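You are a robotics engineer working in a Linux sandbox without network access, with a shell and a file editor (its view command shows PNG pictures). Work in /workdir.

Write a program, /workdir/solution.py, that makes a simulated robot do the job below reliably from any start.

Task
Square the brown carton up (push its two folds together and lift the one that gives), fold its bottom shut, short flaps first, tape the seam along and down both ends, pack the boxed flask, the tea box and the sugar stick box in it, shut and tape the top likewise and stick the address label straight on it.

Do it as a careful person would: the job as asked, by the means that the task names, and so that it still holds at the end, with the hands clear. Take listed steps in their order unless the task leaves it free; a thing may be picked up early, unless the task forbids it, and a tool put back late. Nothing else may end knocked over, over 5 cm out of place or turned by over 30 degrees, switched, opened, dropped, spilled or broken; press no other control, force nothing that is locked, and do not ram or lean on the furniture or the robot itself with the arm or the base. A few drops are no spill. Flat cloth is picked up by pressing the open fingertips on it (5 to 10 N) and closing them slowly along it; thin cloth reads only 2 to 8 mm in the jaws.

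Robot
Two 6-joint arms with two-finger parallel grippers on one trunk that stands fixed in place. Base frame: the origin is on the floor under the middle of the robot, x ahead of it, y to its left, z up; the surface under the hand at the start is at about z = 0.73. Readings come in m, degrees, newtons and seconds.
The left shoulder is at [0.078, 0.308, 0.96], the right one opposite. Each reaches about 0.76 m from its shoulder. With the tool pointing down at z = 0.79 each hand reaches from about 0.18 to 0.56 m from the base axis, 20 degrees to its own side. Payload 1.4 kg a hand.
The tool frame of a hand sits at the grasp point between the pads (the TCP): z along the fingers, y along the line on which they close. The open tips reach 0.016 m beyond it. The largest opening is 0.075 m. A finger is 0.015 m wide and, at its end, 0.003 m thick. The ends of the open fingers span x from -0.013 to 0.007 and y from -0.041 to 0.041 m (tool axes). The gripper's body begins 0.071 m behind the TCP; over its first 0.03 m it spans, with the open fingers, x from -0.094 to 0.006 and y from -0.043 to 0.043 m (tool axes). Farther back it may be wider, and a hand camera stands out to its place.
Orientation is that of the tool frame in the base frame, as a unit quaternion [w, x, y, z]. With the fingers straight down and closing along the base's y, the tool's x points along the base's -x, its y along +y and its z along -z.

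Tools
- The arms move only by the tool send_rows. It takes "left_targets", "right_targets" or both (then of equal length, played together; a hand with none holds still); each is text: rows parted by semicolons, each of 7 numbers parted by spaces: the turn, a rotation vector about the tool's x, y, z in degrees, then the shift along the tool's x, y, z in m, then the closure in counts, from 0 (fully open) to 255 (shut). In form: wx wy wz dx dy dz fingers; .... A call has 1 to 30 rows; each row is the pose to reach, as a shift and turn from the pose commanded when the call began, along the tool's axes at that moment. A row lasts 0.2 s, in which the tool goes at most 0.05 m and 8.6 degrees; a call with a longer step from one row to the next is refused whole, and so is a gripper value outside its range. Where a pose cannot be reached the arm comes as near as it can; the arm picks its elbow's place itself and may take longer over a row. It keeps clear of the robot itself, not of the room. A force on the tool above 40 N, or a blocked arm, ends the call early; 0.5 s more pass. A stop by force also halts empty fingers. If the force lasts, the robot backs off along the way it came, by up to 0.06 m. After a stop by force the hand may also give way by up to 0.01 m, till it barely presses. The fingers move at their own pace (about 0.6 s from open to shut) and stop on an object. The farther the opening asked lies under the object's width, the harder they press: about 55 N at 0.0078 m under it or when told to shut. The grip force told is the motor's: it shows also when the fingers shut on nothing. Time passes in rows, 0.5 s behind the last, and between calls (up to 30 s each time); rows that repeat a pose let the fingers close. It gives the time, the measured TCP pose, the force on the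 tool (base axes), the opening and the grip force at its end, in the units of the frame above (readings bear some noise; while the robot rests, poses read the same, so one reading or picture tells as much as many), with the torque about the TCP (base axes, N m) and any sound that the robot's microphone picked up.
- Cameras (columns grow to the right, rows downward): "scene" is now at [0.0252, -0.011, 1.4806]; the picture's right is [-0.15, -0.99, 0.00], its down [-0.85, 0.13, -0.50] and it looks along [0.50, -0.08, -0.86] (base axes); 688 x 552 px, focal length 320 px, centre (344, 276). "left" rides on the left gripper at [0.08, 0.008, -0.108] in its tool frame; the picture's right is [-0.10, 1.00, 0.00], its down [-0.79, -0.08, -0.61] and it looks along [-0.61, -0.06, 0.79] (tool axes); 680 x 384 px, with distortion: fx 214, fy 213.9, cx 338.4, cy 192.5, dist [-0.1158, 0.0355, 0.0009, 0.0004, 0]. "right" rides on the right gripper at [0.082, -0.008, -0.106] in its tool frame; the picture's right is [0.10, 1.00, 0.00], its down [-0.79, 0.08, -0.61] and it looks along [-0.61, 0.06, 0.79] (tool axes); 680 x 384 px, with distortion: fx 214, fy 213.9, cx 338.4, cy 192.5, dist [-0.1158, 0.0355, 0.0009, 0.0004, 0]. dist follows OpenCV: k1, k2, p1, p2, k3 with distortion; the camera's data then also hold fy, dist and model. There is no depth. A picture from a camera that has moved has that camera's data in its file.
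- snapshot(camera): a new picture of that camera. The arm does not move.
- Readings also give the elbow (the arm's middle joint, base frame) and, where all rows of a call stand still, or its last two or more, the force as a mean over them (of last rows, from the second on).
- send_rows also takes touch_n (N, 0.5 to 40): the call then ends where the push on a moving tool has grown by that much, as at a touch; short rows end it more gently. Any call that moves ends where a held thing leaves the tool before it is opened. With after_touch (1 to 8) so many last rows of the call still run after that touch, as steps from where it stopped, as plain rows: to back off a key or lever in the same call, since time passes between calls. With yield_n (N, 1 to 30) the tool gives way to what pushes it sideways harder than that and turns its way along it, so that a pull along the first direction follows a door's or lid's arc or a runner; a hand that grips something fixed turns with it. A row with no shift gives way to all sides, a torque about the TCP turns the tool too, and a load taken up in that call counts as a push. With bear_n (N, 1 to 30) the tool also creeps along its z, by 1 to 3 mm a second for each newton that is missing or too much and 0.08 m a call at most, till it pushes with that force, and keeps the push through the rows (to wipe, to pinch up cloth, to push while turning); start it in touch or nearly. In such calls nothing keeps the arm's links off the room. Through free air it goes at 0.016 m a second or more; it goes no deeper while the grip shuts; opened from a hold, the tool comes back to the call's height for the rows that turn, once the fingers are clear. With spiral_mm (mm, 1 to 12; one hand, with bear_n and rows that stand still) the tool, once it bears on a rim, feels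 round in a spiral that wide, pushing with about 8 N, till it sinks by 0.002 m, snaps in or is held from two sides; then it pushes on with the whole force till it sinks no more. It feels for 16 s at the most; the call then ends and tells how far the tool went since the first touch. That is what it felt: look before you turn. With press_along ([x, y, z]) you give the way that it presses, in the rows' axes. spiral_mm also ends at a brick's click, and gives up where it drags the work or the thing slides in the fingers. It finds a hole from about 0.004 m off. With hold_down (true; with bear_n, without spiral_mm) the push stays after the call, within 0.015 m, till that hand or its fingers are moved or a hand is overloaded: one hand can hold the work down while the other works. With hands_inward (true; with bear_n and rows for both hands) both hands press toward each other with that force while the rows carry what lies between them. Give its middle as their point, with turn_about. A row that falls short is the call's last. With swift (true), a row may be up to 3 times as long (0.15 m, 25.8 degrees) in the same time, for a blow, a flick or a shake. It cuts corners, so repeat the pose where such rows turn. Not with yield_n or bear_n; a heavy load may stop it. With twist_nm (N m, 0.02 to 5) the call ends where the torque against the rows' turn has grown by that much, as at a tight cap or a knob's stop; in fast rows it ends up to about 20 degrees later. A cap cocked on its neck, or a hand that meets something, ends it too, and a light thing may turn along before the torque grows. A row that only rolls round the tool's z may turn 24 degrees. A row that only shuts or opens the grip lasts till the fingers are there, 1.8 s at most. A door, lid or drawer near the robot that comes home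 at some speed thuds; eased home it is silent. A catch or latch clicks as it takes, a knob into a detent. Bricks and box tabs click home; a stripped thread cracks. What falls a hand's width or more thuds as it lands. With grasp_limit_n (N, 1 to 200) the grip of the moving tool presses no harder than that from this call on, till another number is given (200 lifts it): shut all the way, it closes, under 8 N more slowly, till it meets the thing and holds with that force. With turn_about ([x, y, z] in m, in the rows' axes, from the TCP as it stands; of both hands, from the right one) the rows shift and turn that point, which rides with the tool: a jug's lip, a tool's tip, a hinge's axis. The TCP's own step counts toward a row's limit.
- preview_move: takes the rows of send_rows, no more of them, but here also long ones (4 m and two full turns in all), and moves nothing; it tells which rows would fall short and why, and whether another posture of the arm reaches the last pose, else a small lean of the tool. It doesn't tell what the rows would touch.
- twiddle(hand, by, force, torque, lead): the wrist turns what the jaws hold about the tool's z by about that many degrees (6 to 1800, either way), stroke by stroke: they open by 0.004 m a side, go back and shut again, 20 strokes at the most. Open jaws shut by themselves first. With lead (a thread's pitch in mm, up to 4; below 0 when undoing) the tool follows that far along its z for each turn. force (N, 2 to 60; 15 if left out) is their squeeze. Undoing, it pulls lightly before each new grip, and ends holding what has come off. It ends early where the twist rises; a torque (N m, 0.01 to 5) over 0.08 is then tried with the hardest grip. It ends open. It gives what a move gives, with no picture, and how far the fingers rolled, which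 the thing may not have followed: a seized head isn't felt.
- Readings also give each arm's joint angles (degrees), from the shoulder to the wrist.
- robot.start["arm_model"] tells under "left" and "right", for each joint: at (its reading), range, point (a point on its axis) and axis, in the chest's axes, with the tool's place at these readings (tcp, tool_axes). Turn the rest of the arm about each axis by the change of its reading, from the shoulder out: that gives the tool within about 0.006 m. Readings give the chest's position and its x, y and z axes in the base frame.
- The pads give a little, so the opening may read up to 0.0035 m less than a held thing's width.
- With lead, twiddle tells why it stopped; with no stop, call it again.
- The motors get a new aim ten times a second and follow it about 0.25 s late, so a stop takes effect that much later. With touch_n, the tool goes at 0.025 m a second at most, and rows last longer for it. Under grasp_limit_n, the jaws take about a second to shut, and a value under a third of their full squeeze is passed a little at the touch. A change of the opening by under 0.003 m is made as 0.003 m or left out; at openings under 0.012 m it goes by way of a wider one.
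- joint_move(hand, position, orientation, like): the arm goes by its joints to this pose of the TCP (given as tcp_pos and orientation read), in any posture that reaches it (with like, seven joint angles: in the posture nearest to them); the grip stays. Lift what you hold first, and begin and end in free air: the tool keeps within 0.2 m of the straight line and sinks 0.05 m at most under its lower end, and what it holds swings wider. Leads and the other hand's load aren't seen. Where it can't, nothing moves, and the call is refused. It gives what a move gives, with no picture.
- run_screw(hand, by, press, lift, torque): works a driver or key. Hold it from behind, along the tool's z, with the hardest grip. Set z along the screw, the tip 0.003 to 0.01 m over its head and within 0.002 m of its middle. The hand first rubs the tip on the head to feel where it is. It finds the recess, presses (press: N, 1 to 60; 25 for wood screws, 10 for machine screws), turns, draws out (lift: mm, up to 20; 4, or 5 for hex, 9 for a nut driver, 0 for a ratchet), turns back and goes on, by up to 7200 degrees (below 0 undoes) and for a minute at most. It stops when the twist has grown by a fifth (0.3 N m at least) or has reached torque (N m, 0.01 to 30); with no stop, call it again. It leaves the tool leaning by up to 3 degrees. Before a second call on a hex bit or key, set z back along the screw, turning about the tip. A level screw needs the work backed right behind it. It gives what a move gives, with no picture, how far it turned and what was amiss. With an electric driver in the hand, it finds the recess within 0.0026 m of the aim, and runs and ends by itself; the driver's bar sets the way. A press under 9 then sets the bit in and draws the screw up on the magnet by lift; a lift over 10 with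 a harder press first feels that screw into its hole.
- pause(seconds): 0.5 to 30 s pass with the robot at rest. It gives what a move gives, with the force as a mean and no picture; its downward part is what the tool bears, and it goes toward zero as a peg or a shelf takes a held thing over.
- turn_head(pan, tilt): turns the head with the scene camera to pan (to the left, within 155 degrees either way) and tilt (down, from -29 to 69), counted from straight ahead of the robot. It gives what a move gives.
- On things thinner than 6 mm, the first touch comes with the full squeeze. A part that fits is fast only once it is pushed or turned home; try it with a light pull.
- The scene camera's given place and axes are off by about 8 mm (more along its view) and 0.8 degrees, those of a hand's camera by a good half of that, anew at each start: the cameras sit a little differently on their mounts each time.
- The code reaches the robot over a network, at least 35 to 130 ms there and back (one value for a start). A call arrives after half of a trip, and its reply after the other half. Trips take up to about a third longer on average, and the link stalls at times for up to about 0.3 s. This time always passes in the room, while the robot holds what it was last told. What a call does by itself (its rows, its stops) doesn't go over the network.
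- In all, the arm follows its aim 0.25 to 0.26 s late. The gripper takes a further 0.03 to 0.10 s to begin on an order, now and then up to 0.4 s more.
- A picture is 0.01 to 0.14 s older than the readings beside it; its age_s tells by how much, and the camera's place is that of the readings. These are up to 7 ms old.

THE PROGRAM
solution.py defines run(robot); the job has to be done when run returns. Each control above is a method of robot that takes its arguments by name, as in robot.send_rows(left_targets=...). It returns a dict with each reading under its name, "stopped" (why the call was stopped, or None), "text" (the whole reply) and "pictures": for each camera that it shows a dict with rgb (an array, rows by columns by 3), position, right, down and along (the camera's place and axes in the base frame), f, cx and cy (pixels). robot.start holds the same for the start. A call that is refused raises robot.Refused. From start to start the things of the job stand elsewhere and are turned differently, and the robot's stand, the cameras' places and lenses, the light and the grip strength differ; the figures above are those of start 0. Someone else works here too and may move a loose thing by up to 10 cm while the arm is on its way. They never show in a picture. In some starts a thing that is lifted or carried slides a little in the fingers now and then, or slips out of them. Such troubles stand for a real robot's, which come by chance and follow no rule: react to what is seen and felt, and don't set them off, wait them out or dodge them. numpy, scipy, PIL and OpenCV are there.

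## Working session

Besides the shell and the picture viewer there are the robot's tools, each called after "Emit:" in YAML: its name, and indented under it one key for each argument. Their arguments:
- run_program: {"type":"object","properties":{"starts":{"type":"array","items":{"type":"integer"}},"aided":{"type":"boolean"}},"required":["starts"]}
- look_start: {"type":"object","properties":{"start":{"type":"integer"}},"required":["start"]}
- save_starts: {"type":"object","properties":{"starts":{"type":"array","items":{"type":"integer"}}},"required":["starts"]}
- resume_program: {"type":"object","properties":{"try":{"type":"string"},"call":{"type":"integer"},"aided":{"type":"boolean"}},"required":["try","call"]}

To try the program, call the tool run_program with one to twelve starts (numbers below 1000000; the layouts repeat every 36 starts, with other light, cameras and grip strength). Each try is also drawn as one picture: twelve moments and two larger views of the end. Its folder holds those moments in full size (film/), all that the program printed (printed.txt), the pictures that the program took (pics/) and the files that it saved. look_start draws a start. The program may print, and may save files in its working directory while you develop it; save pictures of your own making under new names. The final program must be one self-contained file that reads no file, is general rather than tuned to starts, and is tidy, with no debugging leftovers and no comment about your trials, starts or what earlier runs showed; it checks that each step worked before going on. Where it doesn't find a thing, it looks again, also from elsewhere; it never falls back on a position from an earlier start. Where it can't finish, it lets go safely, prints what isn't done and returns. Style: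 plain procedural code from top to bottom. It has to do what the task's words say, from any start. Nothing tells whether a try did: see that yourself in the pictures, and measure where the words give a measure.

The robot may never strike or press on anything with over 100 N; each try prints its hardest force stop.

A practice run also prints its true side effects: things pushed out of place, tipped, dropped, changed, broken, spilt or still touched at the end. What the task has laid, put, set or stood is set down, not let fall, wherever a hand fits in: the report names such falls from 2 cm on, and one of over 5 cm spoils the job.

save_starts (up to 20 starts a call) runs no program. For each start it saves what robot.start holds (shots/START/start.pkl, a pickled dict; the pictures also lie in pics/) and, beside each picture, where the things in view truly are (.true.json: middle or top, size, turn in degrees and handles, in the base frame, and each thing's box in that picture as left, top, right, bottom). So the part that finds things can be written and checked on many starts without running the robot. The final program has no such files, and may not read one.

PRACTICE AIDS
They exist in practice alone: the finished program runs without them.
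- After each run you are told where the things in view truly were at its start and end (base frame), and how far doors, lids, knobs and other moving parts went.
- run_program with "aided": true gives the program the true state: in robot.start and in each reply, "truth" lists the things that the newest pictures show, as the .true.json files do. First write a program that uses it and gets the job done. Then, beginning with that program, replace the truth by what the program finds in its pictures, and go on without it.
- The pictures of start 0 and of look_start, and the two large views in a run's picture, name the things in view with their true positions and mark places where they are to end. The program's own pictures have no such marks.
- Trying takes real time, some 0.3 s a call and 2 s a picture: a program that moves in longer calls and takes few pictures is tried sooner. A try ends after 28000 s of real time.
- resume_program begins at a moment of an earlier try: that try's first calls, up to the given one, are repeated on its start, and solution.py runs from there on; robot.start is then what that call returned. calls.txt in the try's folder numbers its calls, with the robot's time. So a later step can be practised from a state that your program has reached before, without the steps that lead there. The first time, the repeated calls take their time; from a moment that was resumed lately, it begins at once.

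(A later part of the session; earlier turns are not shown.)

```bash
cd /workdir; cat src/3_things.py src/4_erect.py
```

```text
# ---------------------------------------------------------------- moving loose things

# A grasp is a thing's name with the TCP's place and the tool's axes in the thing's own frame.
WEIGHT = {"flask": 2.5, "tea": 0.7, "sugar": 1.0, "gun": 3.8}
GUN_BALLS = np.array([[0.033, 0.0075, 0.029, 0.06], [0.1, -0.035, 0.029, 0.036], [0.135, -0.045, 0.029, 0.03],
                      [-0.09, -0.018, 0.029, 0.02], [-0.135, -0.018, 0.029, 0.02]])
HANDLE = np.array([-0.052, -0.018, 0.026])
FOR_TAPING = ("gun", HANDLE, tool(180, 105))


def box_grasp(name, pitch, ahead):
    return name, np.array([ahead, 0, THINGS[name][2][2] - 0.004]), tool(0, pitch)


def holding(grasp, origin, axes, width=0.0, borne=1.0, push=(0, 0, 0), at=(0, 0, 0)):
    """The way that puts a grasped thing's frame at `origin`, bears part of its weight and pushes at its point `at`."""
    name, spot, grip = grasp
    weight, balance = borne * WEIGHT[name] * Z, np.array([0.02 * (name == "gun"), 0, 0.025])
    twist = np.cross(axes @ (balance - spot), weight) + np.cross(axes @ (at - spot), push)
    return way(origin + axes @ spot, axes @ grip, width, weight + push, twist=twist)


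def over(grasp, place, rise, width=0.0, borne=0.0):
    return holding(grasp, place[0] + rise * Z, turn(Z, place[1]), width, borne)


def cover(grasp, size=None):
    """Balls, in the tool's axes, that cover a grasped thing."""
    name, spot, grip = grasp
    balls = GUN_BALLS
    if name in BOXES:
        length, width, height = size
        balls = np.array([[x, 0, height / 2, 0.65 * width] for x in np.linspace(-0.5, 0.5, 4) * (length - width)])
    return [np.c_[(balls[:, :3] - spot) @ grip, balls[:, 3]]]


def grasp_ease(hand, grasp, place, things):
    return ease(hand, [over(grasp, place, rise, WIDE) for rise in (0, 0.075)], things)


def pick_up(hand, grasp, yaw):
    """Takes a thing, whose yaw is counted as `yaw`, and lifts it a little."""
    name = grasp[0]
    place = THINGS[name] = (THINGS[name][0], yaw, THINGS[name][2])
    travel(hand, over(grasp, place, 0.06, WIDE))
    if find(name, look(hand)) and apart(place, THINGS[name]) < (0.022 if name == "gun" else 0.015):
        place = blend(place, (THINGS[name][0], yaw + wrap(THINGS[name][1] - yaw, 180)), 0 if name == "gun" else 0.6)
    else:
        rest(hand)
        survey(name)
        check(apart(place, THINGS[name]) < 0.012, "the %s was moved" % name)
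        travel(hand, over(grasp, place, 0.06, WIDE))
    move(hand, over(grasp, place, 0.04, WIDE), speed=0.1)
    trim(hand)
    move(hand, over(grasp, place, 0, WIDE), speed=0.08)
    check(lag(hand)[2] < 0.01, "the fingers don't get down beside the " + name)
    move(hand, over(grasp, place, 0), grasp_limit_n=200 if name == "gun" else 14)
    check(opening(hand) > 0.015, "the %s isn't in the jaws" % name)
    length, width, height = THINGS.pop(name)[2]
    if name in BOXES and abs(opening(hand) + 0.001 - height) < abs(opening(hand) + 0.001 - width):
        width, height = height, width
    ARMS[hand].update(held=cover(grasp, (length, width, height)), grasp=grasp, source=(*place[:2], (length, width, height)))
    move(hand, over(grasp, place, 0.01, borne=1), over(grasp, place, 0.075, borne=1), speed=0.08)
    glance()


def vacant(place, size):
    return all(gap((*place[:2], size), THINGS[name]) > 0.003 for name in BOXES if name in THINGS)


def put_down(hand, place):
    grasp = ARMS[hand]["grasp"]
    travel(hand, over(grasp, place, 0.075, borne=1))
    glance()
    check(vacant(place, ARMS[hand]["source"][2]), "something lies where the %s is to go" % grasp[0])
    trim(hand)
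    move(hand, over(grasp, place, 0.015, borne=1), speed=0.08)
    if lag(hand)[2] > 0.012:
        move(hand, over(grasp, place, 0.075, borne=1), speed=0.08)
        raise Trouble("the %s doesn't get down to the table" % grasp[0])
    move(hand, over(grasp, place, 0, borne=1), over(grasp, place, -0.004), speed=0.05)
    width = min(opening(hand) + 0.025, WIDE)
    ARMS[hand]["held"] = []
    THINGS[grasp[0]] = (*place[:2], ARMS[hand]["source"][2])
    move(hand, over(grasp, place, 0, width))
    move(hand, over(grasp, place, 0.07, width), speed=0.1)


def put_back(hand):
    """Sets down what a hand holds where it came from, or on the nearest free spot."""
    centre, yaw, size = ARMS[hand]["source"]
    spots = [(centre + distance * heading(angle), yaw) for distance in (0, 0.03, 0.06, 0.09, 0.12) for angle in range(0, 360, 45)]
    free = [spot for spot in spots if vacant(spot, size) and grasp_ease(hand, ARMS[hand]["grasp"], spot, obstacles()) > 0]
    put_down(hand, (free + spots)[0])


def let_go(hand):
    """Sets down what a hand holds, or opens it, and draws it back."""
    untrim(hand)
    if ARMS[hand]["held"] and opening(hand) > 0.015:
        put_back(hand)
    else:
        (p, R), width = pose(hand), min(opening(hand) + 0.015, WIDE)
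        ARMS[hand]["held"] = []
        move(hand, *[way(p, R, width)] * 3, way(p - 0.06 * R[:, 2] + 0.02 * Z, R, width), speed=0.08)


def gun_grasp(start, goal, things):
    """How well the gun can be moved from its handle's end, from where the wrist can turn it far, and the best grasp for that."""
    grasps = [("gun", HANDLE, tool(0, pitch)) for pitch in (65, 75, 55, 85, 45, 38)]
    return max(((min(grasp_ease("right", grasp, place, things) for place in (start, goal)), grasp) for grasp in grasps), key=lambda found: found[0])


def shift_gun(goal):
    pick_up("right", gun_grasp(THINGS["gun"], goal, obstacles("gun"))[1], THINGS["gun"][1])
    put_down("right", goal)


def dragging(place, spot, rise=0.0, push=(0, 0, 0)):
    """Open fingertips on a spot of the carton's top: how far to the left of its middle, how high, and the hand's swing."""
    along, top, swing = spot
    R, tip = tool(place[1] + swing, 80), on_table(*place[0][:2]) + along * heading(place[1] + 90) + (top + rise) * Z
    return way(tip - R @ TIP, R, WIDE, push, tip)


def drag(start, goal, spots, press):
    """Slides the carton over the table with fingertips pressed on each hand's spot. Only two hands can turn it."""
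    def through(*stages, speed):
        follow({hand: [dragging(blend(start, goal, part), spot, rise, press * (0.45 * pull * pulls[hand] - down * Z))
                       for part, rise, down, pull in stages] for hand, spot in spots.items()}, speed=speed, spin=20)

    goal, pulls = blend(start, goal, 1 + min(0.4, 0.02 / len(spots) / apart(start, goal))), {}
    for hand, spot in spots.items():
        shift = dragging(goal, spot)[0] - dragging(start, spot)[0]
        pulls[hand] = shift / max(np.linalg.norm(shift), 0.02)
        travel(hand, dragging(start, spot, 0.05))
    confirm_carton()
    through((0, 0.015, 0, 0), speed=0.08)
    trim(*spots)
    through((0, 0, 0, 0), (0, 0, 1, 0), speed=0.05)
    through(*[(part, 0, 1, 1) for part in (0, 0.25, 0.5, 0.75, 1)], speed=0.06)
    through((1, 0, 1, 0), (1, 0, 0, 0), (1, 0.06, 0, 0), speed=0.08)


def slide_to(goal):
    """Slides the shut carton to a place, unless it is near enough, and returns how it then stands."""
    box = find_carton(SHUT)
    for _ in range(3):
        if apart(box, (goal[0], box[1])) > 0.02:
            drag(box, (goal[0], box[1]), {"right": (0, RIM[STATE["form"]] + 0.004, 0)}, 8)
            note_carton(STATE["form"], (goal[0], box[1]), SHUT)
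            rest("right")
            box = find_carton(SHUT)
    return box


# ---------------------------------------------------------------- squaring and turning the carton

# The flat carton gives only to a push right at the level of its creases. Each hand gets an edge of a fingertip to that
# level by standing its other finger on the table.
SPAN = 0.41
LEFT_EDGE = np.array([0, -0.003, 0.016])
RIGHT_EDGE = np.array([0, 0.0128, 0.016])
FOR_TURNING = {"left": (0.16, 0.008, -50), "right": (-0.08, 0.013, 0)}


def at_left_fold(flat, out=0.0, rise=0.0, push=0.0, down=0.0):
    centre, yaw = flat[:2]
    v, R = heading(yaw + 90), tool(yaw - 68, 50, -90)
    edge = centre + (SPAN / 2 + out) * v + (0.0037 + rise) * Z
    return way(edge - R @ LEFT_EDGE, R, 0, -push * v - down * Z, edge)


def at_right_fold(flat, span, tilt, push=0.0, down=0.0, rise=0.0):
    """The finger's edge `span` from the left fold, on a line tilted up from the table, pushing toward that fold."""
    centre, yaw = flat[:2]
    v, R = heading(yaw + 90), tool(yaw + 68, 67, 90)
    edge = centre + (SPAN / 2 - span * cos(tilt)) * v + (0.01 + span * sin(tilt) + rise) * Z
    return way(edge - R @ RIGHT_EDGE, R, 0.019, push * (cos(tilt) * v - sin(tilt) * Z) - down * Z, edge)


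def opened_to(flat, angle):
    """The side of the right hand's shut fingers leads the lifted fold to where the walls stand at this angle."""
    centre, yaw = flat[:2]
    v, lean = heading(yaw + 90), np.interp(angle, (60, 105, 125), (5, 33, 40))
    across, up = 0.237 + 0.167 * cos(angle), 0.167 * sin(angle)
    slope = np.interp(angle, (90, 120), (np.degrees(np.arctan2(up, across)), 85))
    R = turn(Z, yaw) @ turn(X, -lean) @ turn(Y, -np.interp(lean, (20, 40), (8, 22))) @ tool(0, 90)
    point = centre + (SPAN / 2 - across) * v + (0.008 + up) * Z
    return way(point - R @ [0, 0.007, 0.006], R, 0, 3 * (cos(slope) * v - sin(slope) * Z), point)


def tube_of(flat):
    return flat[0] + 0.1 * heading(flat[1] + 90), flat[1]


def turning_ease(places, things):
    return min(ease(hand, [dragging(place, spot, rise) for place in places for rise in (0, 0.06)], things) for hand, spot in FOR_TURNING.items())


def squaring_ease(flat, things):
    flat = (flat[0] + 0.018 * heading(flat[1] + 90), flat[1])
    return min(ease("left", [at_left_fold(flat, 0, 0, 6, 5), at_left_fold(flat, 0.07, 0.06), at_left_fold(flat, 0.14, 0.18)], things),
               ease("right", [at_right_fold(flat, SPAN + 0.035, 0), at_right_fold(flat, SPAN, 20, 18), opened_to(flat, 105), opened_to(flat, 145)], things))


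def pop_open(flat):
    """Pushes the two folds together and lifts the right one till the walls part.
    Returns where the carton then lies, and how far out the left hand stands."""
    yaw, v = flat[1], heading(flat[1] + 90)
    flat, clear_of = (flat[0] + 0.018 * v, yaw), SPAN + 0.035
    travel("left", at_left_fold(flat, 0, 0.06))
    travel("right", at_right_fold(flat, clear_of, 0, rise=0.06))
    confirm_carton()
    follow({"left": [at_left_fold(flat, 0, 0.015)], "right": [at_right_fold(flat, clear_of, 0, rise=0.015)]}, speed=0.1, grasp_limit_n=200)
    trim(*HANDS)
    follow({"left": [at_left_fold(flat), at_left_fold(flat, down=5)],
            "right": [at_right_fold(flat, clear_of, 0), at_right_fold(flat, clear_of, 0, down=2.5)]}, speed=0.04)
    rise = lag("right")[2]
    move("right", at_right_fold(flat, SPAN, 0, 1, 0.5, rise), at_right_fold(flat, SPAN, 0, 8, 1, rise), speed=0.04)
    fold = point_of("right", RIGHT_EDGE) + SPAN * v
    out = (point_of("left", LEFT_EDGE) - fold) @ v
    check(-0.015 < out < 0.025, "the fingers aren't at the folds")
    flat = (flat[0] + ((fold - flat[0]) @ v - SPAN / 2) * v, yaw)
    follow({"left": [at_left_fold(flat, out, 0, 3, 5)] * 4, "right": [at_right_fold(flat, SPAN, tilt, 9, -0.5) for tilt in (2, 8, 14, 20)]}, speed=0.1)
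    for push in range(11, 28, 2):
        follow({"left": [at_left_fold(flat, out, 0, 0.4 * push, 4)] * 6, "right": [at_right_fold(flat, SPAN, 20, push, -0.5)] * 6}, speed=0.08)
        if np.linalg.norm(point_of("right", RIGHT_EDGE) - fold) < SPAN - 0.02:
            return flat, out
    follow({"left": [at_left_fold(flat, out, 0, 2, 4)] * 3, "right": [at_right_fold(flat, SPAN, tilt, 7) for tilt in (20, 10, 0)]}, speed=0.1)
    raise Trouble("the folds don't give")


def over_fold(flat, out, first):
    """Leads the lifted fold on from the angle `first` to well past square, so that it springs back to about square."""
    angles = np.linspace(first, 102, 6)
    follow({"left": [at_left_fold(flat, out, 0, 2, 3)] * 6, "right": [opened_to(flat, angle) for angle in angles]}, speed=0.06)
    move("left", at_left_fold(flat, out + 0.003), at_left_fold(flat, 0.07, 0.06), at_left_fold(flat, 0.14, 0.18))
    THINGS.pop("flat", None)
    note_carton("lying", (flat[0] + 0.085 * heading(flat[1] + 90), flat[1]))
    move("right", *[opened_to(flat, angle) for angle in (*range(115, 146, 10), 145, *range(140, 80, -10))], speed=0.06)
    p, R = pose("right")
    move("right", way(p - 0.05 * heading(flat[1] + 90) + 0.05 * Z, R), speed=0.08)
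    rest(*HANDS)
    recognise_carton()


def square_carton():
    if STATE["form"] == "lying":
        (centre, yaw), angle = find_carton(), max(80 + STATE["shear"], 5)
        flat = (centre - 0.0815 * heading(yaw + 90), yaw)
        travel("left", at_left_fold(flat, 0.008, 0.04))
        travel("right", opened_to((flat[0] - 0.03 * heading(yaw + 90) + 0.03 * Z, yaw), angle))
        move("left", at_left_fold(flat, 0.008), at_left_fold(flat, 0.008, down=3), speed=0.05)
        move("right", opened_to((flat[0] - 0.03 * heading(yaw + 90), yaw), angle), speed=0.06)
        over_fold(flat, 0.003, angle)
        return
    prepare("flat")
    for _ in range(4):
        flat, goal = THINGS["flat"], PLAN["square"]
        turning = abs(flat[1] - goal[1]) > 4 and turning_ease((flat, goal), obstacles("flat")) > 0
        goal = goal if turning else (goal[0], flat[1])
        if turning or apart(flat, goal) > 0.014:
            drag(flat, goal, FOR_TURNING if turning else {"right": (0, 0.012, 0)}, 5)
            THINGS["flat"] = (*goal, flat[2])
            rest(*HANDS)
            survey("flat")
    over_fold(*pop_open(THINGS["flat"]), 60)


def standing_up(form, start, goal, swing, k, pitch, flap, part, rise=0.0, back=0.0, width=0.0):
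    """The right hand on the upper near flap of a lying carton, which is tipped by `k` about its far lower edge while that
    edge slides `part` of the way. The hand is pitched by `pitch` and swung by `swing`, the flap raised by `flap`."""
    depth, _, high = LYING[form]
    high -= 0.004
    foot, yaw = blend((on_table(*start[0][:2]) + depth / 2 * heading(start[1]), start[1]), (goal[0] - high / 2 * heading(goal[1]), goal[1]), part)
    hinge = (depth - FLAP) * (sin(k) * Z - cos(k) * X) + high * (cos(k) * Z + sin(k) * X)
    p = foot + rise * Z + turn(Z, yaw) @ (hinge + 0.07 * (sin(flap) * Z - cos(flap) * X) + back * (sin(pitch) * Z - cos(pitch) * X))
    return way(p, turn(Z, yaw) @ turn(Y, pitch) @ tool(swing, 0, -90), width, 0.5 * Z * (k > 0))


def standing_ease(form, start, goal, things, first=0):
    """How well the right hand can stand the carton up, and its best swing for that."""
    stages = ((0, 34, 0, 0, 0, 0.045, 0.05), (0, 34, 0, 0), (42, 42, 42, 0.4), (64, 64, 64, 1, 0.008), (78, 66, 66, 1), (90, 54, 88, 1, 0.02, 0.035, WIDE))[first:]
    return max((ease("right", [standing_up(form, start, goal, swing, *stage) for stage in stages], things) - abs(swing - 20) / 300, swing)
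               for swing in (0, 10, 20, 35))


def stand_up(goal):
    """Pinches the upper near flap and stands the carton on its far end. `goal` has the yaw of the way it tips."""
    form, start = STATE["form"], find_carton()
    swing = standing_ease(form, start, goal, obstacles("carton"))[1]

    def at(*stage):
        return standing_up(form, start, goal, swing, *stage)

    travel("right", at(0, 34, 0, 0, 0, 0.045, 0.05))
    confirm_carton()
    move("right", at(0, 34, 0, 0, 0, 0, 0.05), *[at(0, 34, 5, 0, 0, 0, 0.014)] * 3, at(22, 34, 27, 0, 0, 0, 0.014), speed=0.1, grasp_limit_n=15)
    move("right", at(22, 34, 30, 0))
    check(opening("right") > 0.0015, "the flap isn't in the jaws")
    move("right", at(34, 34, 34, 0.1, 0.004), at(42, 42, 42, 0.4, 0.012), at(55, 55, 55, 0.8, 0.012), at(64, 64, 64, 1, 0.008), speed=0.12, spin=30)
    move("right", at(66, 66, 66, 1, -0.002), at(78, 66, 66, 1, -0.002), speed=0.06, spin=25)
    note_carton(*(("bottom up", goal) if form == "lying" else ("upright", (goal[0], goal[1] + 90))))
    move("right", *[at(78, 66, 72, 1, 0, 0, 0.02)] * 2, at(84, 64, 84, 1, 0, 0, 0.03), at(90, 62, 92, 1, 0, 0, 0.04),
         at(90, 62, 86, 1, 0, 0, WIDE), at(90, 54, 88, 1, 0.02, 0.035, WIDE), speed=0.06)
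    rest("right")
    recognise_carton()


def stand_bottom_up():
    prepare()
    stand_up(PLAN["shut bottom up"])


HIGH_HOLD = ((0, 0.045, 0.035), (0, 0, 0.035, 3))
LOW_HOLD = ((0, 0.028, 0.005), (0, 0, 0, 5))
TIPPING = ((10, 0, 0.005, 5), (25, 0, 0.005, 5), (45, 0, 0.005, 5), (60, 0, 0.012, 5), (90, 0, 0.04, 5))


def pivot(start, goal, k):
    """The spot under the pinch at the near end of the bottom-up carton, and the way to its far end, toward which it is tipped by `k`."""
    first, last = on_table(*start[0][:2]) + 0.1 * heading(start[1] + 90), goal[0] + 0.04 * heading(goal[1])
    return first + (last - first) * min(k / 70, 1), np.interp(k, (25, 70), (start[1] - 90, goal[1]))


def swept(start, goal):
    """Footprints of the lower part of the carton on its way."""
    stages = [(*pivot(start, goal, k), ahead) for k, ahead in ((15, 0.204), (30, 0.176), (50, 0.14), (70, 0.13))]
    return [(near + (ahead - 0.03) / 2 * heading(yaw), yaw, (ahead + 0.03, 0.177, 0.08)) for near, yaw, ahead in stages]


def tumbling(hand, start, goal, k, out=0.0, rise=0.0, push=0.0):
    """A hand's outer finger on a long wall at that pinch."""
    side, (near, yaw) = SIDE[hand], pivot(start, goal, k)
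    outward = side * heading(yaw + 90)
    R = turn(Z, yaw) @ turn(Y, np.interp(k, (0, 90), (22, 84) if side > 0 else (44, 76)) - 90) @ turn(X, -side * 42) @ tool(0, 90)
    tip = near + (0.2235 * sin(k) + 0.128 * cos(k) + rise) * Z + (0.0885 + out) * outward
    return way(tip - R @ [-0.003, side * WIDE / 2, 0.016], R, WIDE, -push * outward + 0.4 * Z * (k > 0), tip)


def tumbling_ease(start, goal, stages, things):
    return min(ease(hand, [tumbling(hand, start, goal, *stage) for stage in stages], things) for hand in HANDS)


def lay_on_end():
    """Lifts the near end of the bottom-up carton between both hands till it hangs, and sets it down on its far end.
    Where the hands have no room for that, they first slide it by a higher hold."""
    prepare()
    start, roomy, goal = find_carton(), PLAN["lift"], PLAN["on end"]

    def at(*stage, place=None):
        return lambda hand: tumbling(hand, place or start, goal, *stage)

    for hand in HANDS:
        travel(hand, at(*HIGH_HOLD[0])(hand))
    confirm_carton()
    if apart(start, roomy) > 0.01:
        both(at(0, 0.015, 0.035), at(*HIGH_HOLD[1]), at(*HIGH_HOLD[1], place=blend(start, roomy, 0.5)),
             *[at(0, out, 0.035, push, place=roomy) for out, push in ((0, 3), (0, 0), (0.04, 0))], speed=0.05)
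        note_carton("bottom up", roomy, SHUT)
        start = find_carton()
    both(at(*LOW_HOLD[0]), at(0, 0.015), speed=0.12, grasp_limit_n=200)
    trim(*HANDS)
    both(at(*LOW_HOLD[1]), speed=0.06)
    both(*[at(*stage) for stage in TIPPING], speed=0.08, spin=30)
    both(at(90, 0, -0.008, 5), speed=0.06)
    untrim(*HANDS)
    both(at(90), at(90, 0.02), at(90, 0.05, 0.03), speed=0.1)
    note_carton("on end", goal)
    rest(*HANDS)
    recognise_carton()


def stand_upright():
    prepare()
    stand_up((PLAN["pack"][0], PLAN["pack"][1] - 90))
```

```bash
cd /workdir; cat src/5_close.py
```

```text
# ---------------------------------------------------------------- folding the flaps

# A `box` is the middle of the standing carton's rim and its yaw. Places on it are counted along the seam toward the hand's
# own end, across it toward the far wall, and up from the rim.
LAST = 72


def at_box(hand, box, place, toe, lean, spin=0, width=0.0, spot=(0.003, 0, 0.016), push=(0, 0, 0), twist=0.0):
    """The hand's `spot` at a place on the box; the tool points down, toed toward the middle and leant toward the far wall."""
    centre, yaw = box
    axes = np.column_stack([SIDE[hand] * heading(yaw + 90), heading(yaw), Z])
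    R = turn(Z, yaw) @ turn(Y, -lean) @ turn(X, -SIDE[hand] * toe) @ tool(spin, 90)
    point = centre + axes @ place
    return way(point - R @ spot, R, width, axes @ push, point, -twist * heading(yaw + 90))


def on_short_flap(hand, box, up, width, pull=0.0):
    return at_box(hand, box, (0.1218, -0.01, up), 0, 35, 0, width, push=(pull, 0, 0))


def behind_short_flap(hand, box, angle, radius, push=0.0, off=0.004):
    """The inner finger on the outside of a short flap that is folded by `angle`."""
    place = (0.1218 + off * cos(angle) - radius * sin(angle), -0.01, radius * cos(angle) + off * sin(angle) - 0.0045)
    return at_box(hand, box, place, 0, 35, 0, WIDE, (0.003, -SIDE[hand] * 0.0395, 0.016), (-push * cos(angle), 0, -push * sin(angle)))


def on_long_flap(box, side, angle, width=0.0, down=4.0, twist=0.45, out=0.0, rise=0.0):
    """The left hand pinching the end of the far (1) or near (-1) long flap, which is folded by `angle`."""
    place = (0.09 + out, side * (0.085 - 0.062 * sin(angle) + 0.002 * cos(angle)), 0.062 * cos(angle) + 0.002 * sin(angle) + rise)
    return at_box("left", box, place, 68 if side > 0 else 62, side * angle, -90, width, push=(0, 0, -down), twist=side * twist)


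def edge_on(box, place, toe, lean, down=0.0, back=0.0):
    """The right hand with the long edge of its shut fingers underneath, along the seam."""
    return at_box("right", box, place, toe, lean, -90, spot=(-0.013, 0, 0.016), push=(0, -back, -down))


def on_far_flap(box, up, down=0.0):
    return edge_on(box, (0.01, 0.022, up), 32, np.interp(up, (0.02, 0.1), (0, 12)), down, 0.2 * down)


def across(box, up, down=0.0, along=-0.02):
    """The right hand's long edge across the seam."""
    R, seam = tool(box[1], 46), box[0] + (0.004 + up) * Z + along * heading(box[1] + 90)
    return way(seam + 0.035 * heading(box[1]) - R @ [-0.013, 0, 0.016], R, 0.0, -down * Z, seam)


def astride(box, up, down=0.0, out=0.0):
    """The left hand with a fingertip on each long flap. It pushes a little along the seam, too, which spares its wrist."""
    return at_box("left", box, (0.095 + out, 0, up), 45, 0, -90, 0.044, (0.007, 0, 0.016), (-down / 6, 0, -down))


def pinching_ease(box, things):
    return min(ease(hand, [on_short_flap(hand, box, 0.125, 0.06), on_short_flap(hand, box, 0.055, 0, 3)], things) for hand in HANDS)


def folding_ease(box, things):
    short = [[on_short_flap(hand, box, 0.125, 0.06), behind_short_flap(hand, box, 0, 0.11, 0, 0.02), behind_short_flap(hand, box, 115, 0.054, 7)] for hand in HANDS]
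    left = [on_long_flap(box, 1, 0, 0.06, 0, 0, 0.06, 0.03), on_long_flap(box, 1, LAST), on_long_flap(box, -1, LAST)]
    right = [edge_on(box, (-0.058, -0.02, 0.12), 38, 15), edge_on(box, (-0.058, -0.036, -0.016), 38, 3, 5), on_far_flap(box, 0.006, 8)]
    return min(ease("left", short[0] + left, things), ease("right", short[1] + right, things))


def bend(flaps, angle):
    """Notes how far flaps, by their numbers, have been folded at the most."""
    STATE["bent"][flaps] = np.maximum(STATE["bent"][flaps], angle)


def square_by_short_flaps(box, goal):
    """Pulls the carton square between both hands and sets it in place."""
    def pinch(box, *stage):
        return lambda hand: on_short_flap(hand, box, *stage)

    for hand in HANDS:
        travel(hand, pinch(box, 0.125, 0.06)(hand))
    confirm_carton()
    both(pinch(box, 0.11, 0.06), pinch(box, 0.055, 0.06), speed=0.08)
    both(pinch(box, 0.055, 0), grasp_limit_n=15)
    check(all(opening(hand) > 0.0015 for hand in HANDS), "a short flap isn't in the jaws")
    both(*[pinch(blend(box, goal, part), 0.057, 0, 3) for part in (0.25, 0.5, 0.75, 1)], speed=0.07, spin=25)
    note_carton(STATE["form"], goal)
    both(pinch(goal, 0.057, 0), pinch(goal, 0.057, 0.04), pinch(goal, 0.057, 0.04), pinch(goal, 0.105, 0.04), speed=0.08)


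def fold_short_flaps():
    """Folds the short flaps past level, so that they stay mostly down."""
    form, box = STATE["form"], find_carton()

    def fold(*stage):
        return lambda hand: behind_short_flap(hand, box, *stage)

    if not STATE["bent"].any():
        square_by_short_flaps(box, on_rim(form, PLAN["shut " + form]))
        box = on_rim(form, PLAN["shut " + form])
    else:
        for hand in HANDS:
            travel(hand, fold(0, 0.115, 0, 0.02)(hand))
    both(fold(0, 0.115, 0, 0.02), fold(0, 0.072, 0, 0.02), speed=0.1)
    bend([0, 2], 90)
    both(*[fold(angle, 0.068, 3) for angle in (0, 15, 30)], fold(45, 0.068, 3.5), fold(60, 0.063, 4), fold(75, 0.056, 5), fold(90, 0.052, 5), speed=0.06)
    both(fold(125 if form == "bottom up" else 115, 0.054, 7), speed=0.05)
    check(all(lag(hand)[2] < 0.025 for hand in HANDS), "a short flap doesn't go down")
    bend([0, 2], 118)
    both(fold(90, 0.052, 2), fold(60, 0.06), fold(18, 0.13), speed=0.08)
    note_carton(form, box, sprung_back())


def pinch_long_flap(box, side, angle, out=0.0):
    move("left", on_long_flap(box, side, angle, 0.06, 0, 0, 0.05, 0.01), on_long_flap(box, side, angle, 0.06, 0, 0, out), speed=0.08)
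    move("left", on_long_flap(box, side, angle, 0, 0, 0, out), grasp_limit_n=50)
    check(opening("left") > 0.0012, "a long flap isn't in the jaws")


def steer(box, goal, *hold):
    """Slides and turns the carton by its pinched near flap."""
    move("left", *[on_long_flap(blend(box, goal, part), -1, *hold) for part in np.linspace(0.1, 1, 10)], speed=0.06, spin=20)


def steer_back():
    """Takes a half-shut carton back to where its flaps are folded, if it stands elsewhere."""
    form, box, near = STATE["form"], find_carton(), sprung_back()[1]
    goal = on_rim(form, PLAN["shut " + form])
    if apart(box, goal) > 0.04:
        travel("left", on_long_flap(box, -1, near, 0.06, 0, 0, 0.06, 0.03))
        pinch_long_flap(box, -1, near, -0.005)
        steer(box, goal, near, 0, 1, 0, -0.005)
        note_carton(form, goal, sprung_back())
        move("left", *[on_long_flap(goal, -1, near, 0.03, 0, 0, out) for out in (0, 0, 0.06)], speed=0.08)
        rest("left")


def roll_long_flap(box, side, angles, out=0.0):
    move("left", *[on_long_flap(box, side, angle, 0, 2 if side < 0 and angle < 50 else 4, out=out) for angle in angles], speed=0.05, spin=20)
    bend([2 + side], angles[-1] - skew("left"))
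    check(skew("left") < 15, "a long flap doesn't go down")


def fold_long_flaps():
    """Rolls the far flap over the short ones while the right hand holds these down, then the near one. The left hand keeps hold of that."""
    form, box, (_, near, _, far) = STATE["form"], find_carton(), sprung_back()
    travel("left", on_long_flap(box, 1, far, 0.06, 0, 0, 0.06, 0.03))
    travel("right", edge_on(box, (-0.058, -0.02, 0.12), 38, 15) if near < 15 else edge_on(box, (0.01, -0.02, 0.12), 34, 12))
    confirm_carton()
    if near < 15:
        move("right", edge_on(box, (-0.05, -0.03, 0.08), 42, 6), edge_on(box, (-0.05, -0.036, 0.06), 46, 3), speed=0.08, grasp_limit_n=200)
        trim("right")
        move("right", edge_on(box, (-0.066, -0.036, 0.045), 48, 3), edge_on(box, (-0.066, -0.036, 0.01), 40, 3, 3),
             edge_on(box, (-0.058, -0.036, -0.016), 38, 3, 5), speed=0.05)
        check(lag("right")[2] < 0.015, "the short flaps don't go down")
    pinch_long_flap(box, 1, far)
    roll_long_flap(box, 1, np.linspace(far, 52, 5)[1:])
    untrim("right")
    if near < 15:
        move("right", edge_on(box, (-0.04, -0.036, 0.06), 38, 6), edge_on(box, (0.01, -0.02, 0.11), 34, 12), speed=0.08)
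    roll_long_flap(box, 1, (55, 64, LAST))
    move("right", on_far_flap(box, 0.1), on_far_flap(box, 0.04), speed=0.1)
    follow({"right": [on_far_flap(box, 0.022), on_far_flap(box, 0.016, 7)],
            "left": [on_long_flap(box, 1, LAST), on_long_flap(box, 1, LAST, 0, 1, 0.1)]}, speed=0.05)
    move("left", *[on_long_flap(box, 1, LAST, 0.014, 0, 0, out) for out in (0, 0, 0.06)], speed=0.08)
    move("right", on_far_flap(box, 0.006, 8), speed=0.05)
    bend([3], 90)
    box = find_carton((90, near, 90, 86))
    move("left", on_long_flap(box, 1, 0, 0.06, 0, 0, 0.06, 0.02), on_long_flap(box, -1, near, 0.06, 0, 0, 0.06, 0.01), speed=0.1)
    pinch_long_flap(box, -1, near, -0.005)
    roll_long_flap(box, -1, np.linspace(near, LAST, 7)[1:], -0.005)
    move("right", on_far_flap(box, 0.03, 2), edge_on(box, (0.1, 0, 0.13), 20, 25), speed=0.08)
    note_carton(form, box, (90, LAST, 90, 84))
    return box


def hold_shut(box):
    """Turns the carton by its near flap to where it is taped, and changes the left hand's hold to one on top of both flaps."""
    form = STATE["form"]
    goal = on_rim(form, PLAN["tape " + form])
    held = blend(box, goal, 1.07 if form == "upright" else 1)
    steer(box, held, LAST + 5, 0, 2)
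    note_carton(form, goal, (90, LAST, 90, 84))
    box = find_carton()
    travel("right", across(box, 0.09))
    move("right", across(box, 0.03), speed=0.08, grasp_limit_n=200)
    trim("right")
    follow({"right": [across(box, 0.02), across(box, 0.016, 8)],
            "left": [on_long_flap(held, -1, LAST), on_long_flap(held, -1, LAST, 0, 1, 0.1)]}, speed=0.06)
    move("left", *[on_long_flap(held, -1, LAST, 0.014, 0, 0, 0, 0.005)] * 2, on_long_flap(held, -1, LAST, 0.014, 0, 0, 0.045, 0.02), speed=0.08)
    move("right", across(box, 0, 13), speed=0.06)
    box = find_carton((90, 75, 90, 90))
    move("left", astride(box, 0.05, 0, 0.06), astride(box, 0.04), astride(box, 0.012), speed=0.1)
    follow({"left": [astride(box, 0.004), astride(box, 0.004, 15)], "right": [across(box, 0, 13), across(box, 0)]}, speed=0.05)
    bend([1], 90)
    untrim("right")
    move("right", across(box, 0.06), speed=0.1)
    rest("right")
    check(lag("left")[2] < 0.01, "the long flaps don't lie flat")
    return find_carton(SHUT)


# ---------------------------------------------------------------- taping

ROLLER = np.array([0.1415, -0.0505, 0.029])
WALL = 0.1355


def rolling(box, along, up, tilt, ahead=0.0, down=0.0, aside=0.0, grasp=FOR_TAPING):
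    """The gun upright with its roller over the seam, nose down but for `tilt`, pushing ahead along the seam and down."""
    centre, yaw = box
    forward_way = heading(yaw + 90)
    nose = -cos(tilt) * Z - sin(tilt) * forward_way
    axes = np.column_stack([nose, np.cross(-heading(yaw), nose), -heading(yaw)])
    roller = centre + along * forward_way + aside * heading(yaw) + (0.004 + up) * Z
    return holding(grasp, roller - axes @ ROLLER, axes, push=ahead * forward_way - down * Z, at=ROLLER)


def roller_on(box):
    """Where the roller is along the seam, beside it and over the shut flaps."""
    _, spot, grip = ARMS["right"]["grasp"]
    across, along, up = (point_of("right", (ROLLER - spot) @ grip) - box[0]) @ turn(Z, box[1])
    return along, across, up - 0.004


def steadying(box, up, down=0.0):
    """The left hand on the taped far flap, clear of the gun."""
    R, tip = tool(box[1] - 125, 55), box[0] + turn(Z, box[1]) @ [0.03, -0.015, 0.004 + up]
    return way(tip - R @ [-0.013, 0, 0.016], R, 0.0, -down * Z, tip)


def beside(box):
    return at_box("left", box, (0.1, 0.15, 0.06), 45, 0, -90)


def taping_ease(box, things):
    gun = [rolling(box, *stage) for stage in ((-0.17, -0.04, 0), (-WALL, -0.06, 0, 6), (0.02, 0.012, 20, 1, 6), (WALL, -0.06, 45, -6),
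                                              (WALL, -0.06, 25, -6), (0.14, 0.01, 45), (0.16, 0.04, 15))]
    left = [on_long_flap(box, -1, LAST + 5), on_long_flap(box, -1, LAST, 0.014, 0, 0, 0.045, 0.02), astride(box, 0.05, 0, 0.06),
            astride(box, 0.004, 15), beside(box), steadying(box, 0.05), steadying(box, 0, 15)]
    between = min(arms_apart(steadying(box, 0, 15), rolling(box, *stage)) for stage in ((0.1, 0.012, 42, 1, 6), (0.14, 0.01, 45, 1, 5)))
    return min(ease("right", gun, things, cover(FOR_TAPING)), ease("right", [across(box, 0.09), across(box, 0, 13)], things),
               ease("left", left, things), (between - 0.02) / 0.03)


def roll(box, *stages, speed=0.05):
    """Takes the roller through stages and steers it back toward the seam. Tells whether tape was heard to unwind."""
    move("right", *[rolling(box, *stage, aside=STATE["aside"], grasp=ARMS["right"]["grasp"]) for stage in stages], speed=speed)
    STATE["aside"] = np.clip(STATE["aside"] - 0.6 * roller_on(box)[1], -0.015, 0.015)
    return "rip" in str(STATE["last"].get("heard"))


def note_slip():
    """Sees how the gun has slid and turned in the fingers, and allows for that from now on."""
    view, (p, R) = look(), pose("right")
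    parts, evidence = shape("gun", dict(view, hidden=STATE["drawings"] | view["hidden"] & (view["colour"][..., 2] < -0.8)))[:2]

    def grasp(slip):
        return "gun", HANDLE + [slip[0], 0, slip[1]], turn(Y, slip[2]) @ FOR_TAPING[2]

    def model(slip):
        _, spot, grip = grasp(slip)
        return [p + (part - spot) @ grip @ R.T for part in parts]

    slip, match = locate(view, model, evidence, [np.zeros(3)], (0.002, 0.008, 5))
    if match > 0.5:
        ARMS["right"]["grasp"] = grasp(slip)
        check(abs(slip[2]) < 14, "the gun has slid too far in the fingers")


def start_strip(box):
    """Takes the gun and rolls it up the first end wall, while the left hand keeps the flaps shut. Returns where the roller met that wall."""
    for _ in range(4):
        try:
            pick_up("right", FOR_TAPING, THINGS["gun"][1])
            travel("right", rolling(box, -0.17, -0.04, 0))
            note_slip()
            move("right", rolling(box, -0.155, -0.06, 0, grasp=ARMS["right"]["grasp"]), speed=0.06)
            trim("right")
            STATE["aside"] = 0.0
            heard = [roll(box, (-WALL, -0.06, 0), (-WALL, -0.06, 0, 6), speed=0.04)]
            wall = roller_on(box)[0]
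            heard.append(roll(box, (wall, -0.025, 2, 6, -1.5), speed=0.04))
            if any(heard):
                return wall
            roll(box, (-WALL, -0.04, 0), (-0.17, -0.04, 0))
            raise Trouble("the tape doesn't take hold")
        except Trouble as trouble:
            print("Starting the strip: %s." % trouble)
            move("left", astride(box, 0.004, 15))
            let_go("right")
            rest("right")
            ready_gun()
    raise Trouble("the strip can't be started")


def mount_edge(box, wall):
    """Pushes the roller up the first wall till it slips over the edge, and sets it on the flaps."""
    for up in np.arange(-0.005, 0.04, 0.005):
        roll(box, (wall, up, 5, 5, -1.5), speed=0.04)
        if roller_on(box)[0] > wall + 0.014:
            break
    along, _, up = roller_on(box)
    along = max(along - 0.004, wall + 0.024)
    roll(box, (along, up, 8, 1, 1), (along, 0.012, 8, 0.5, 7), speed=0.06)
    return along


def run_strip(box, wall):
    """Rolls the strip on along the seam and down the other end wall, and cuts it."""
    along = mount_edge(box, wall)
    while along > wall - 0.01 and roller_on(box)[0] > wall + 0.02:
        along -= 0.006
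        roll(box, (along, 0.012, 8, 0, 6))
    if roller_on(box)[2] < -0.005:
        roll(box, (wall, -0.025, 5), (wall, -0.025, 5, 5))
        mount_edge(box, wall)
    roll(box, (-0.06, 0.012, 8, 1, 6))
    roll(box, (-0.02, 0.012, 10, 1, 7))
    check(roller_on(box)[2] > -0.012, "the roller isn't on the seam")
    move("left", astride(box, 0.004), astride(box, 0.04, 0, 0.02), beside(box), speed=0.1)
    lead = 0.0
    for along, tilt in ((0.02, 20), (0.06, 32), (0.1, 42)):
        STATE["sealed"] |= roll(box, (along - lead, 0.012, tilt, 1, 6), speed=0.06)
        lead += roller_on(box)[0] - along
    move("left", steadying(box, 0.05), steadying(box, 0.01), speed=0.1)
    move("left", steadying(box, 0, 15), speed=0.08)
    end_strip(box, along - lead)
    untrim("right")
    move("left", steadying(box, 0), steadying(box, 0.04), beside(box), speed=0.1)


def end_strip(box, start):
    """Drops the roller over the last edge, rolls it up that wall nearly to the edge and down again, and cuts the tape."""
    for highest in (-0.019, -0.028):
        for along in np.arange(start + 0.01, 0.18, 0.01):
            if roller_on(box)[2] > -0.008:
                roll(box, (along, 0.01, 45, 1, 5))
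        roll(box, (0.14, -0.04, 45), (WALL, -0.04, 45, -6))
        wall, _, height = roller_on(box)
        for up in np.arange(-0.034, 0, 0.006):
            if roller_on(box)[2] < highest:
                roll(box, (WALL, up, 45, -6), speed=0.04)
        if roller_on(box)[0] > wall - 0.005 and roller_on(box)[2] < -0.005:
            break
    low = np.clip(-0.1 - height, -0.075, -0.055)
    roll(box, (WALL, low, 45, -6, 1), speed=0.04)
    roll(box, (WALL, low, 25, -6), speed=0.04)
    roll(box, (0.145, -0.055, 27), (0.16, -0.03, 25), speed=0.06)
    roll(box, (0.16, 0.04, 15), speed=0.06)


def bare_length(view, box, path):
    """How much of a path over the carton, given along the seam and up from the rim at every 2 mm, shows bare card."""
    points = box[0] + np.array([along * heading(box[1] + 90) + up * Z for along, up in path])
    red = np.array([map_coordinates(view["colour"][..., 0], project(view, points + aside * heading(box[1])).T[::-1], order=1)
                    for aside in (-0.01, 0, 0.01, -0.045, 0.045)])
    return 0.002 * ((red.min(0) > 0.75 * BROWN[0]) & (red[:3].mean(0) < red[3:].mean(0) + 0.055)).sum()


def before_first_wall(box):
    """A way from which the right hand's camera sees the end wall that faces away from the robot."""
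    ways = [way(box[0] + turn(Z, box[1]) @ place, tool(box[1] + swing, pitch, roll), WIDE) for place, swing, pitch, roll in (
        ((0, -0.2, 0.04), 0, 20, 0), ((0, -0.2, 0.08), -15, 35, -45), ((-0.05, -0.23, 0.04), -15, 20, 0), ((-0.1, -0.2, 0.08), -15, 20, -45))]
    return max(ways, key=lambda option: ease("right", [option], obstacles()))


def missing_tape():
    """How much of the seam and of the end walls' upper part is seen without tape."""
    box, down = find_carton(SHUT), np.arange(0, -0.04, -0.002)
    missing = bare_length(look(), box, [(along, 0.004) for along in np.arange(-0.135, 0.1235, 0.002)] + [(0.1235, up) for up in down])
    travel("right", before_first_wall(box))
    missing += bare_length(look("right"), box, [(-0.1235, up) for up in down])
    rest("right")
    return missing


def ready_gun():
    """Lays the gun so that it can be taken with the hand's camera toward its nose."""
    survey("gun")
    for _ in range(3):
        if grasp_ease("right", FOR_TAPING, THINGS["gun"], obstacles("gun")) < 0.3 or apart(THINGS["gun"], PLAN["gun"]) > 0.08:
            shift_gun(PLAN["gun"])
            rest("right")
            survey("gun")


def hold_sealed():
    """Sets the left hand on flaps that a strip with gaps already holds."""
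    form = STATE["form"]
    box = slide_to(PLAN["tape " + form])
    travel("left", astride(box, 0.04))
    move("left", astride(box, 0.004), astride(box, 0.004, 15), speed=0.06)
    return find_carton(SHUT)


def shut_and_tape(end):
    prepare("gun")
    ready_gun()
    if STATE["bent"].max() < 100:
        fold_short_flaps()
    elif not STATE["sealed"]:
        steer_back()
    box = hold_sealed() if STATE["sealed"] else hold_shut(fold_long_flaps())
    run_strip(box, start_strip(box))
    put_down("right", PLAN["gun"])
    rest(*HANDS)
    STATE["strips"] += 1
    missing = missing_tape()
    check(missing < (0.009 if STATE["strips"] < 4 else 0.025), "the tape has a gap")
    DONE.add(end + " taped")
    if end == "bottom":
        STATE.update(bent=np.zeros(4), sealed=False, strips=0)


def return_gun():
    survey("gun")
    shift_gun(STATE["gun place"])
    rest("right")
    survey("gun")
    check(apart(THINGS["gun"], STATE["gun place"]) < 0.03, "the gun isn't back in its place")
    DONE.add("gun back")
```

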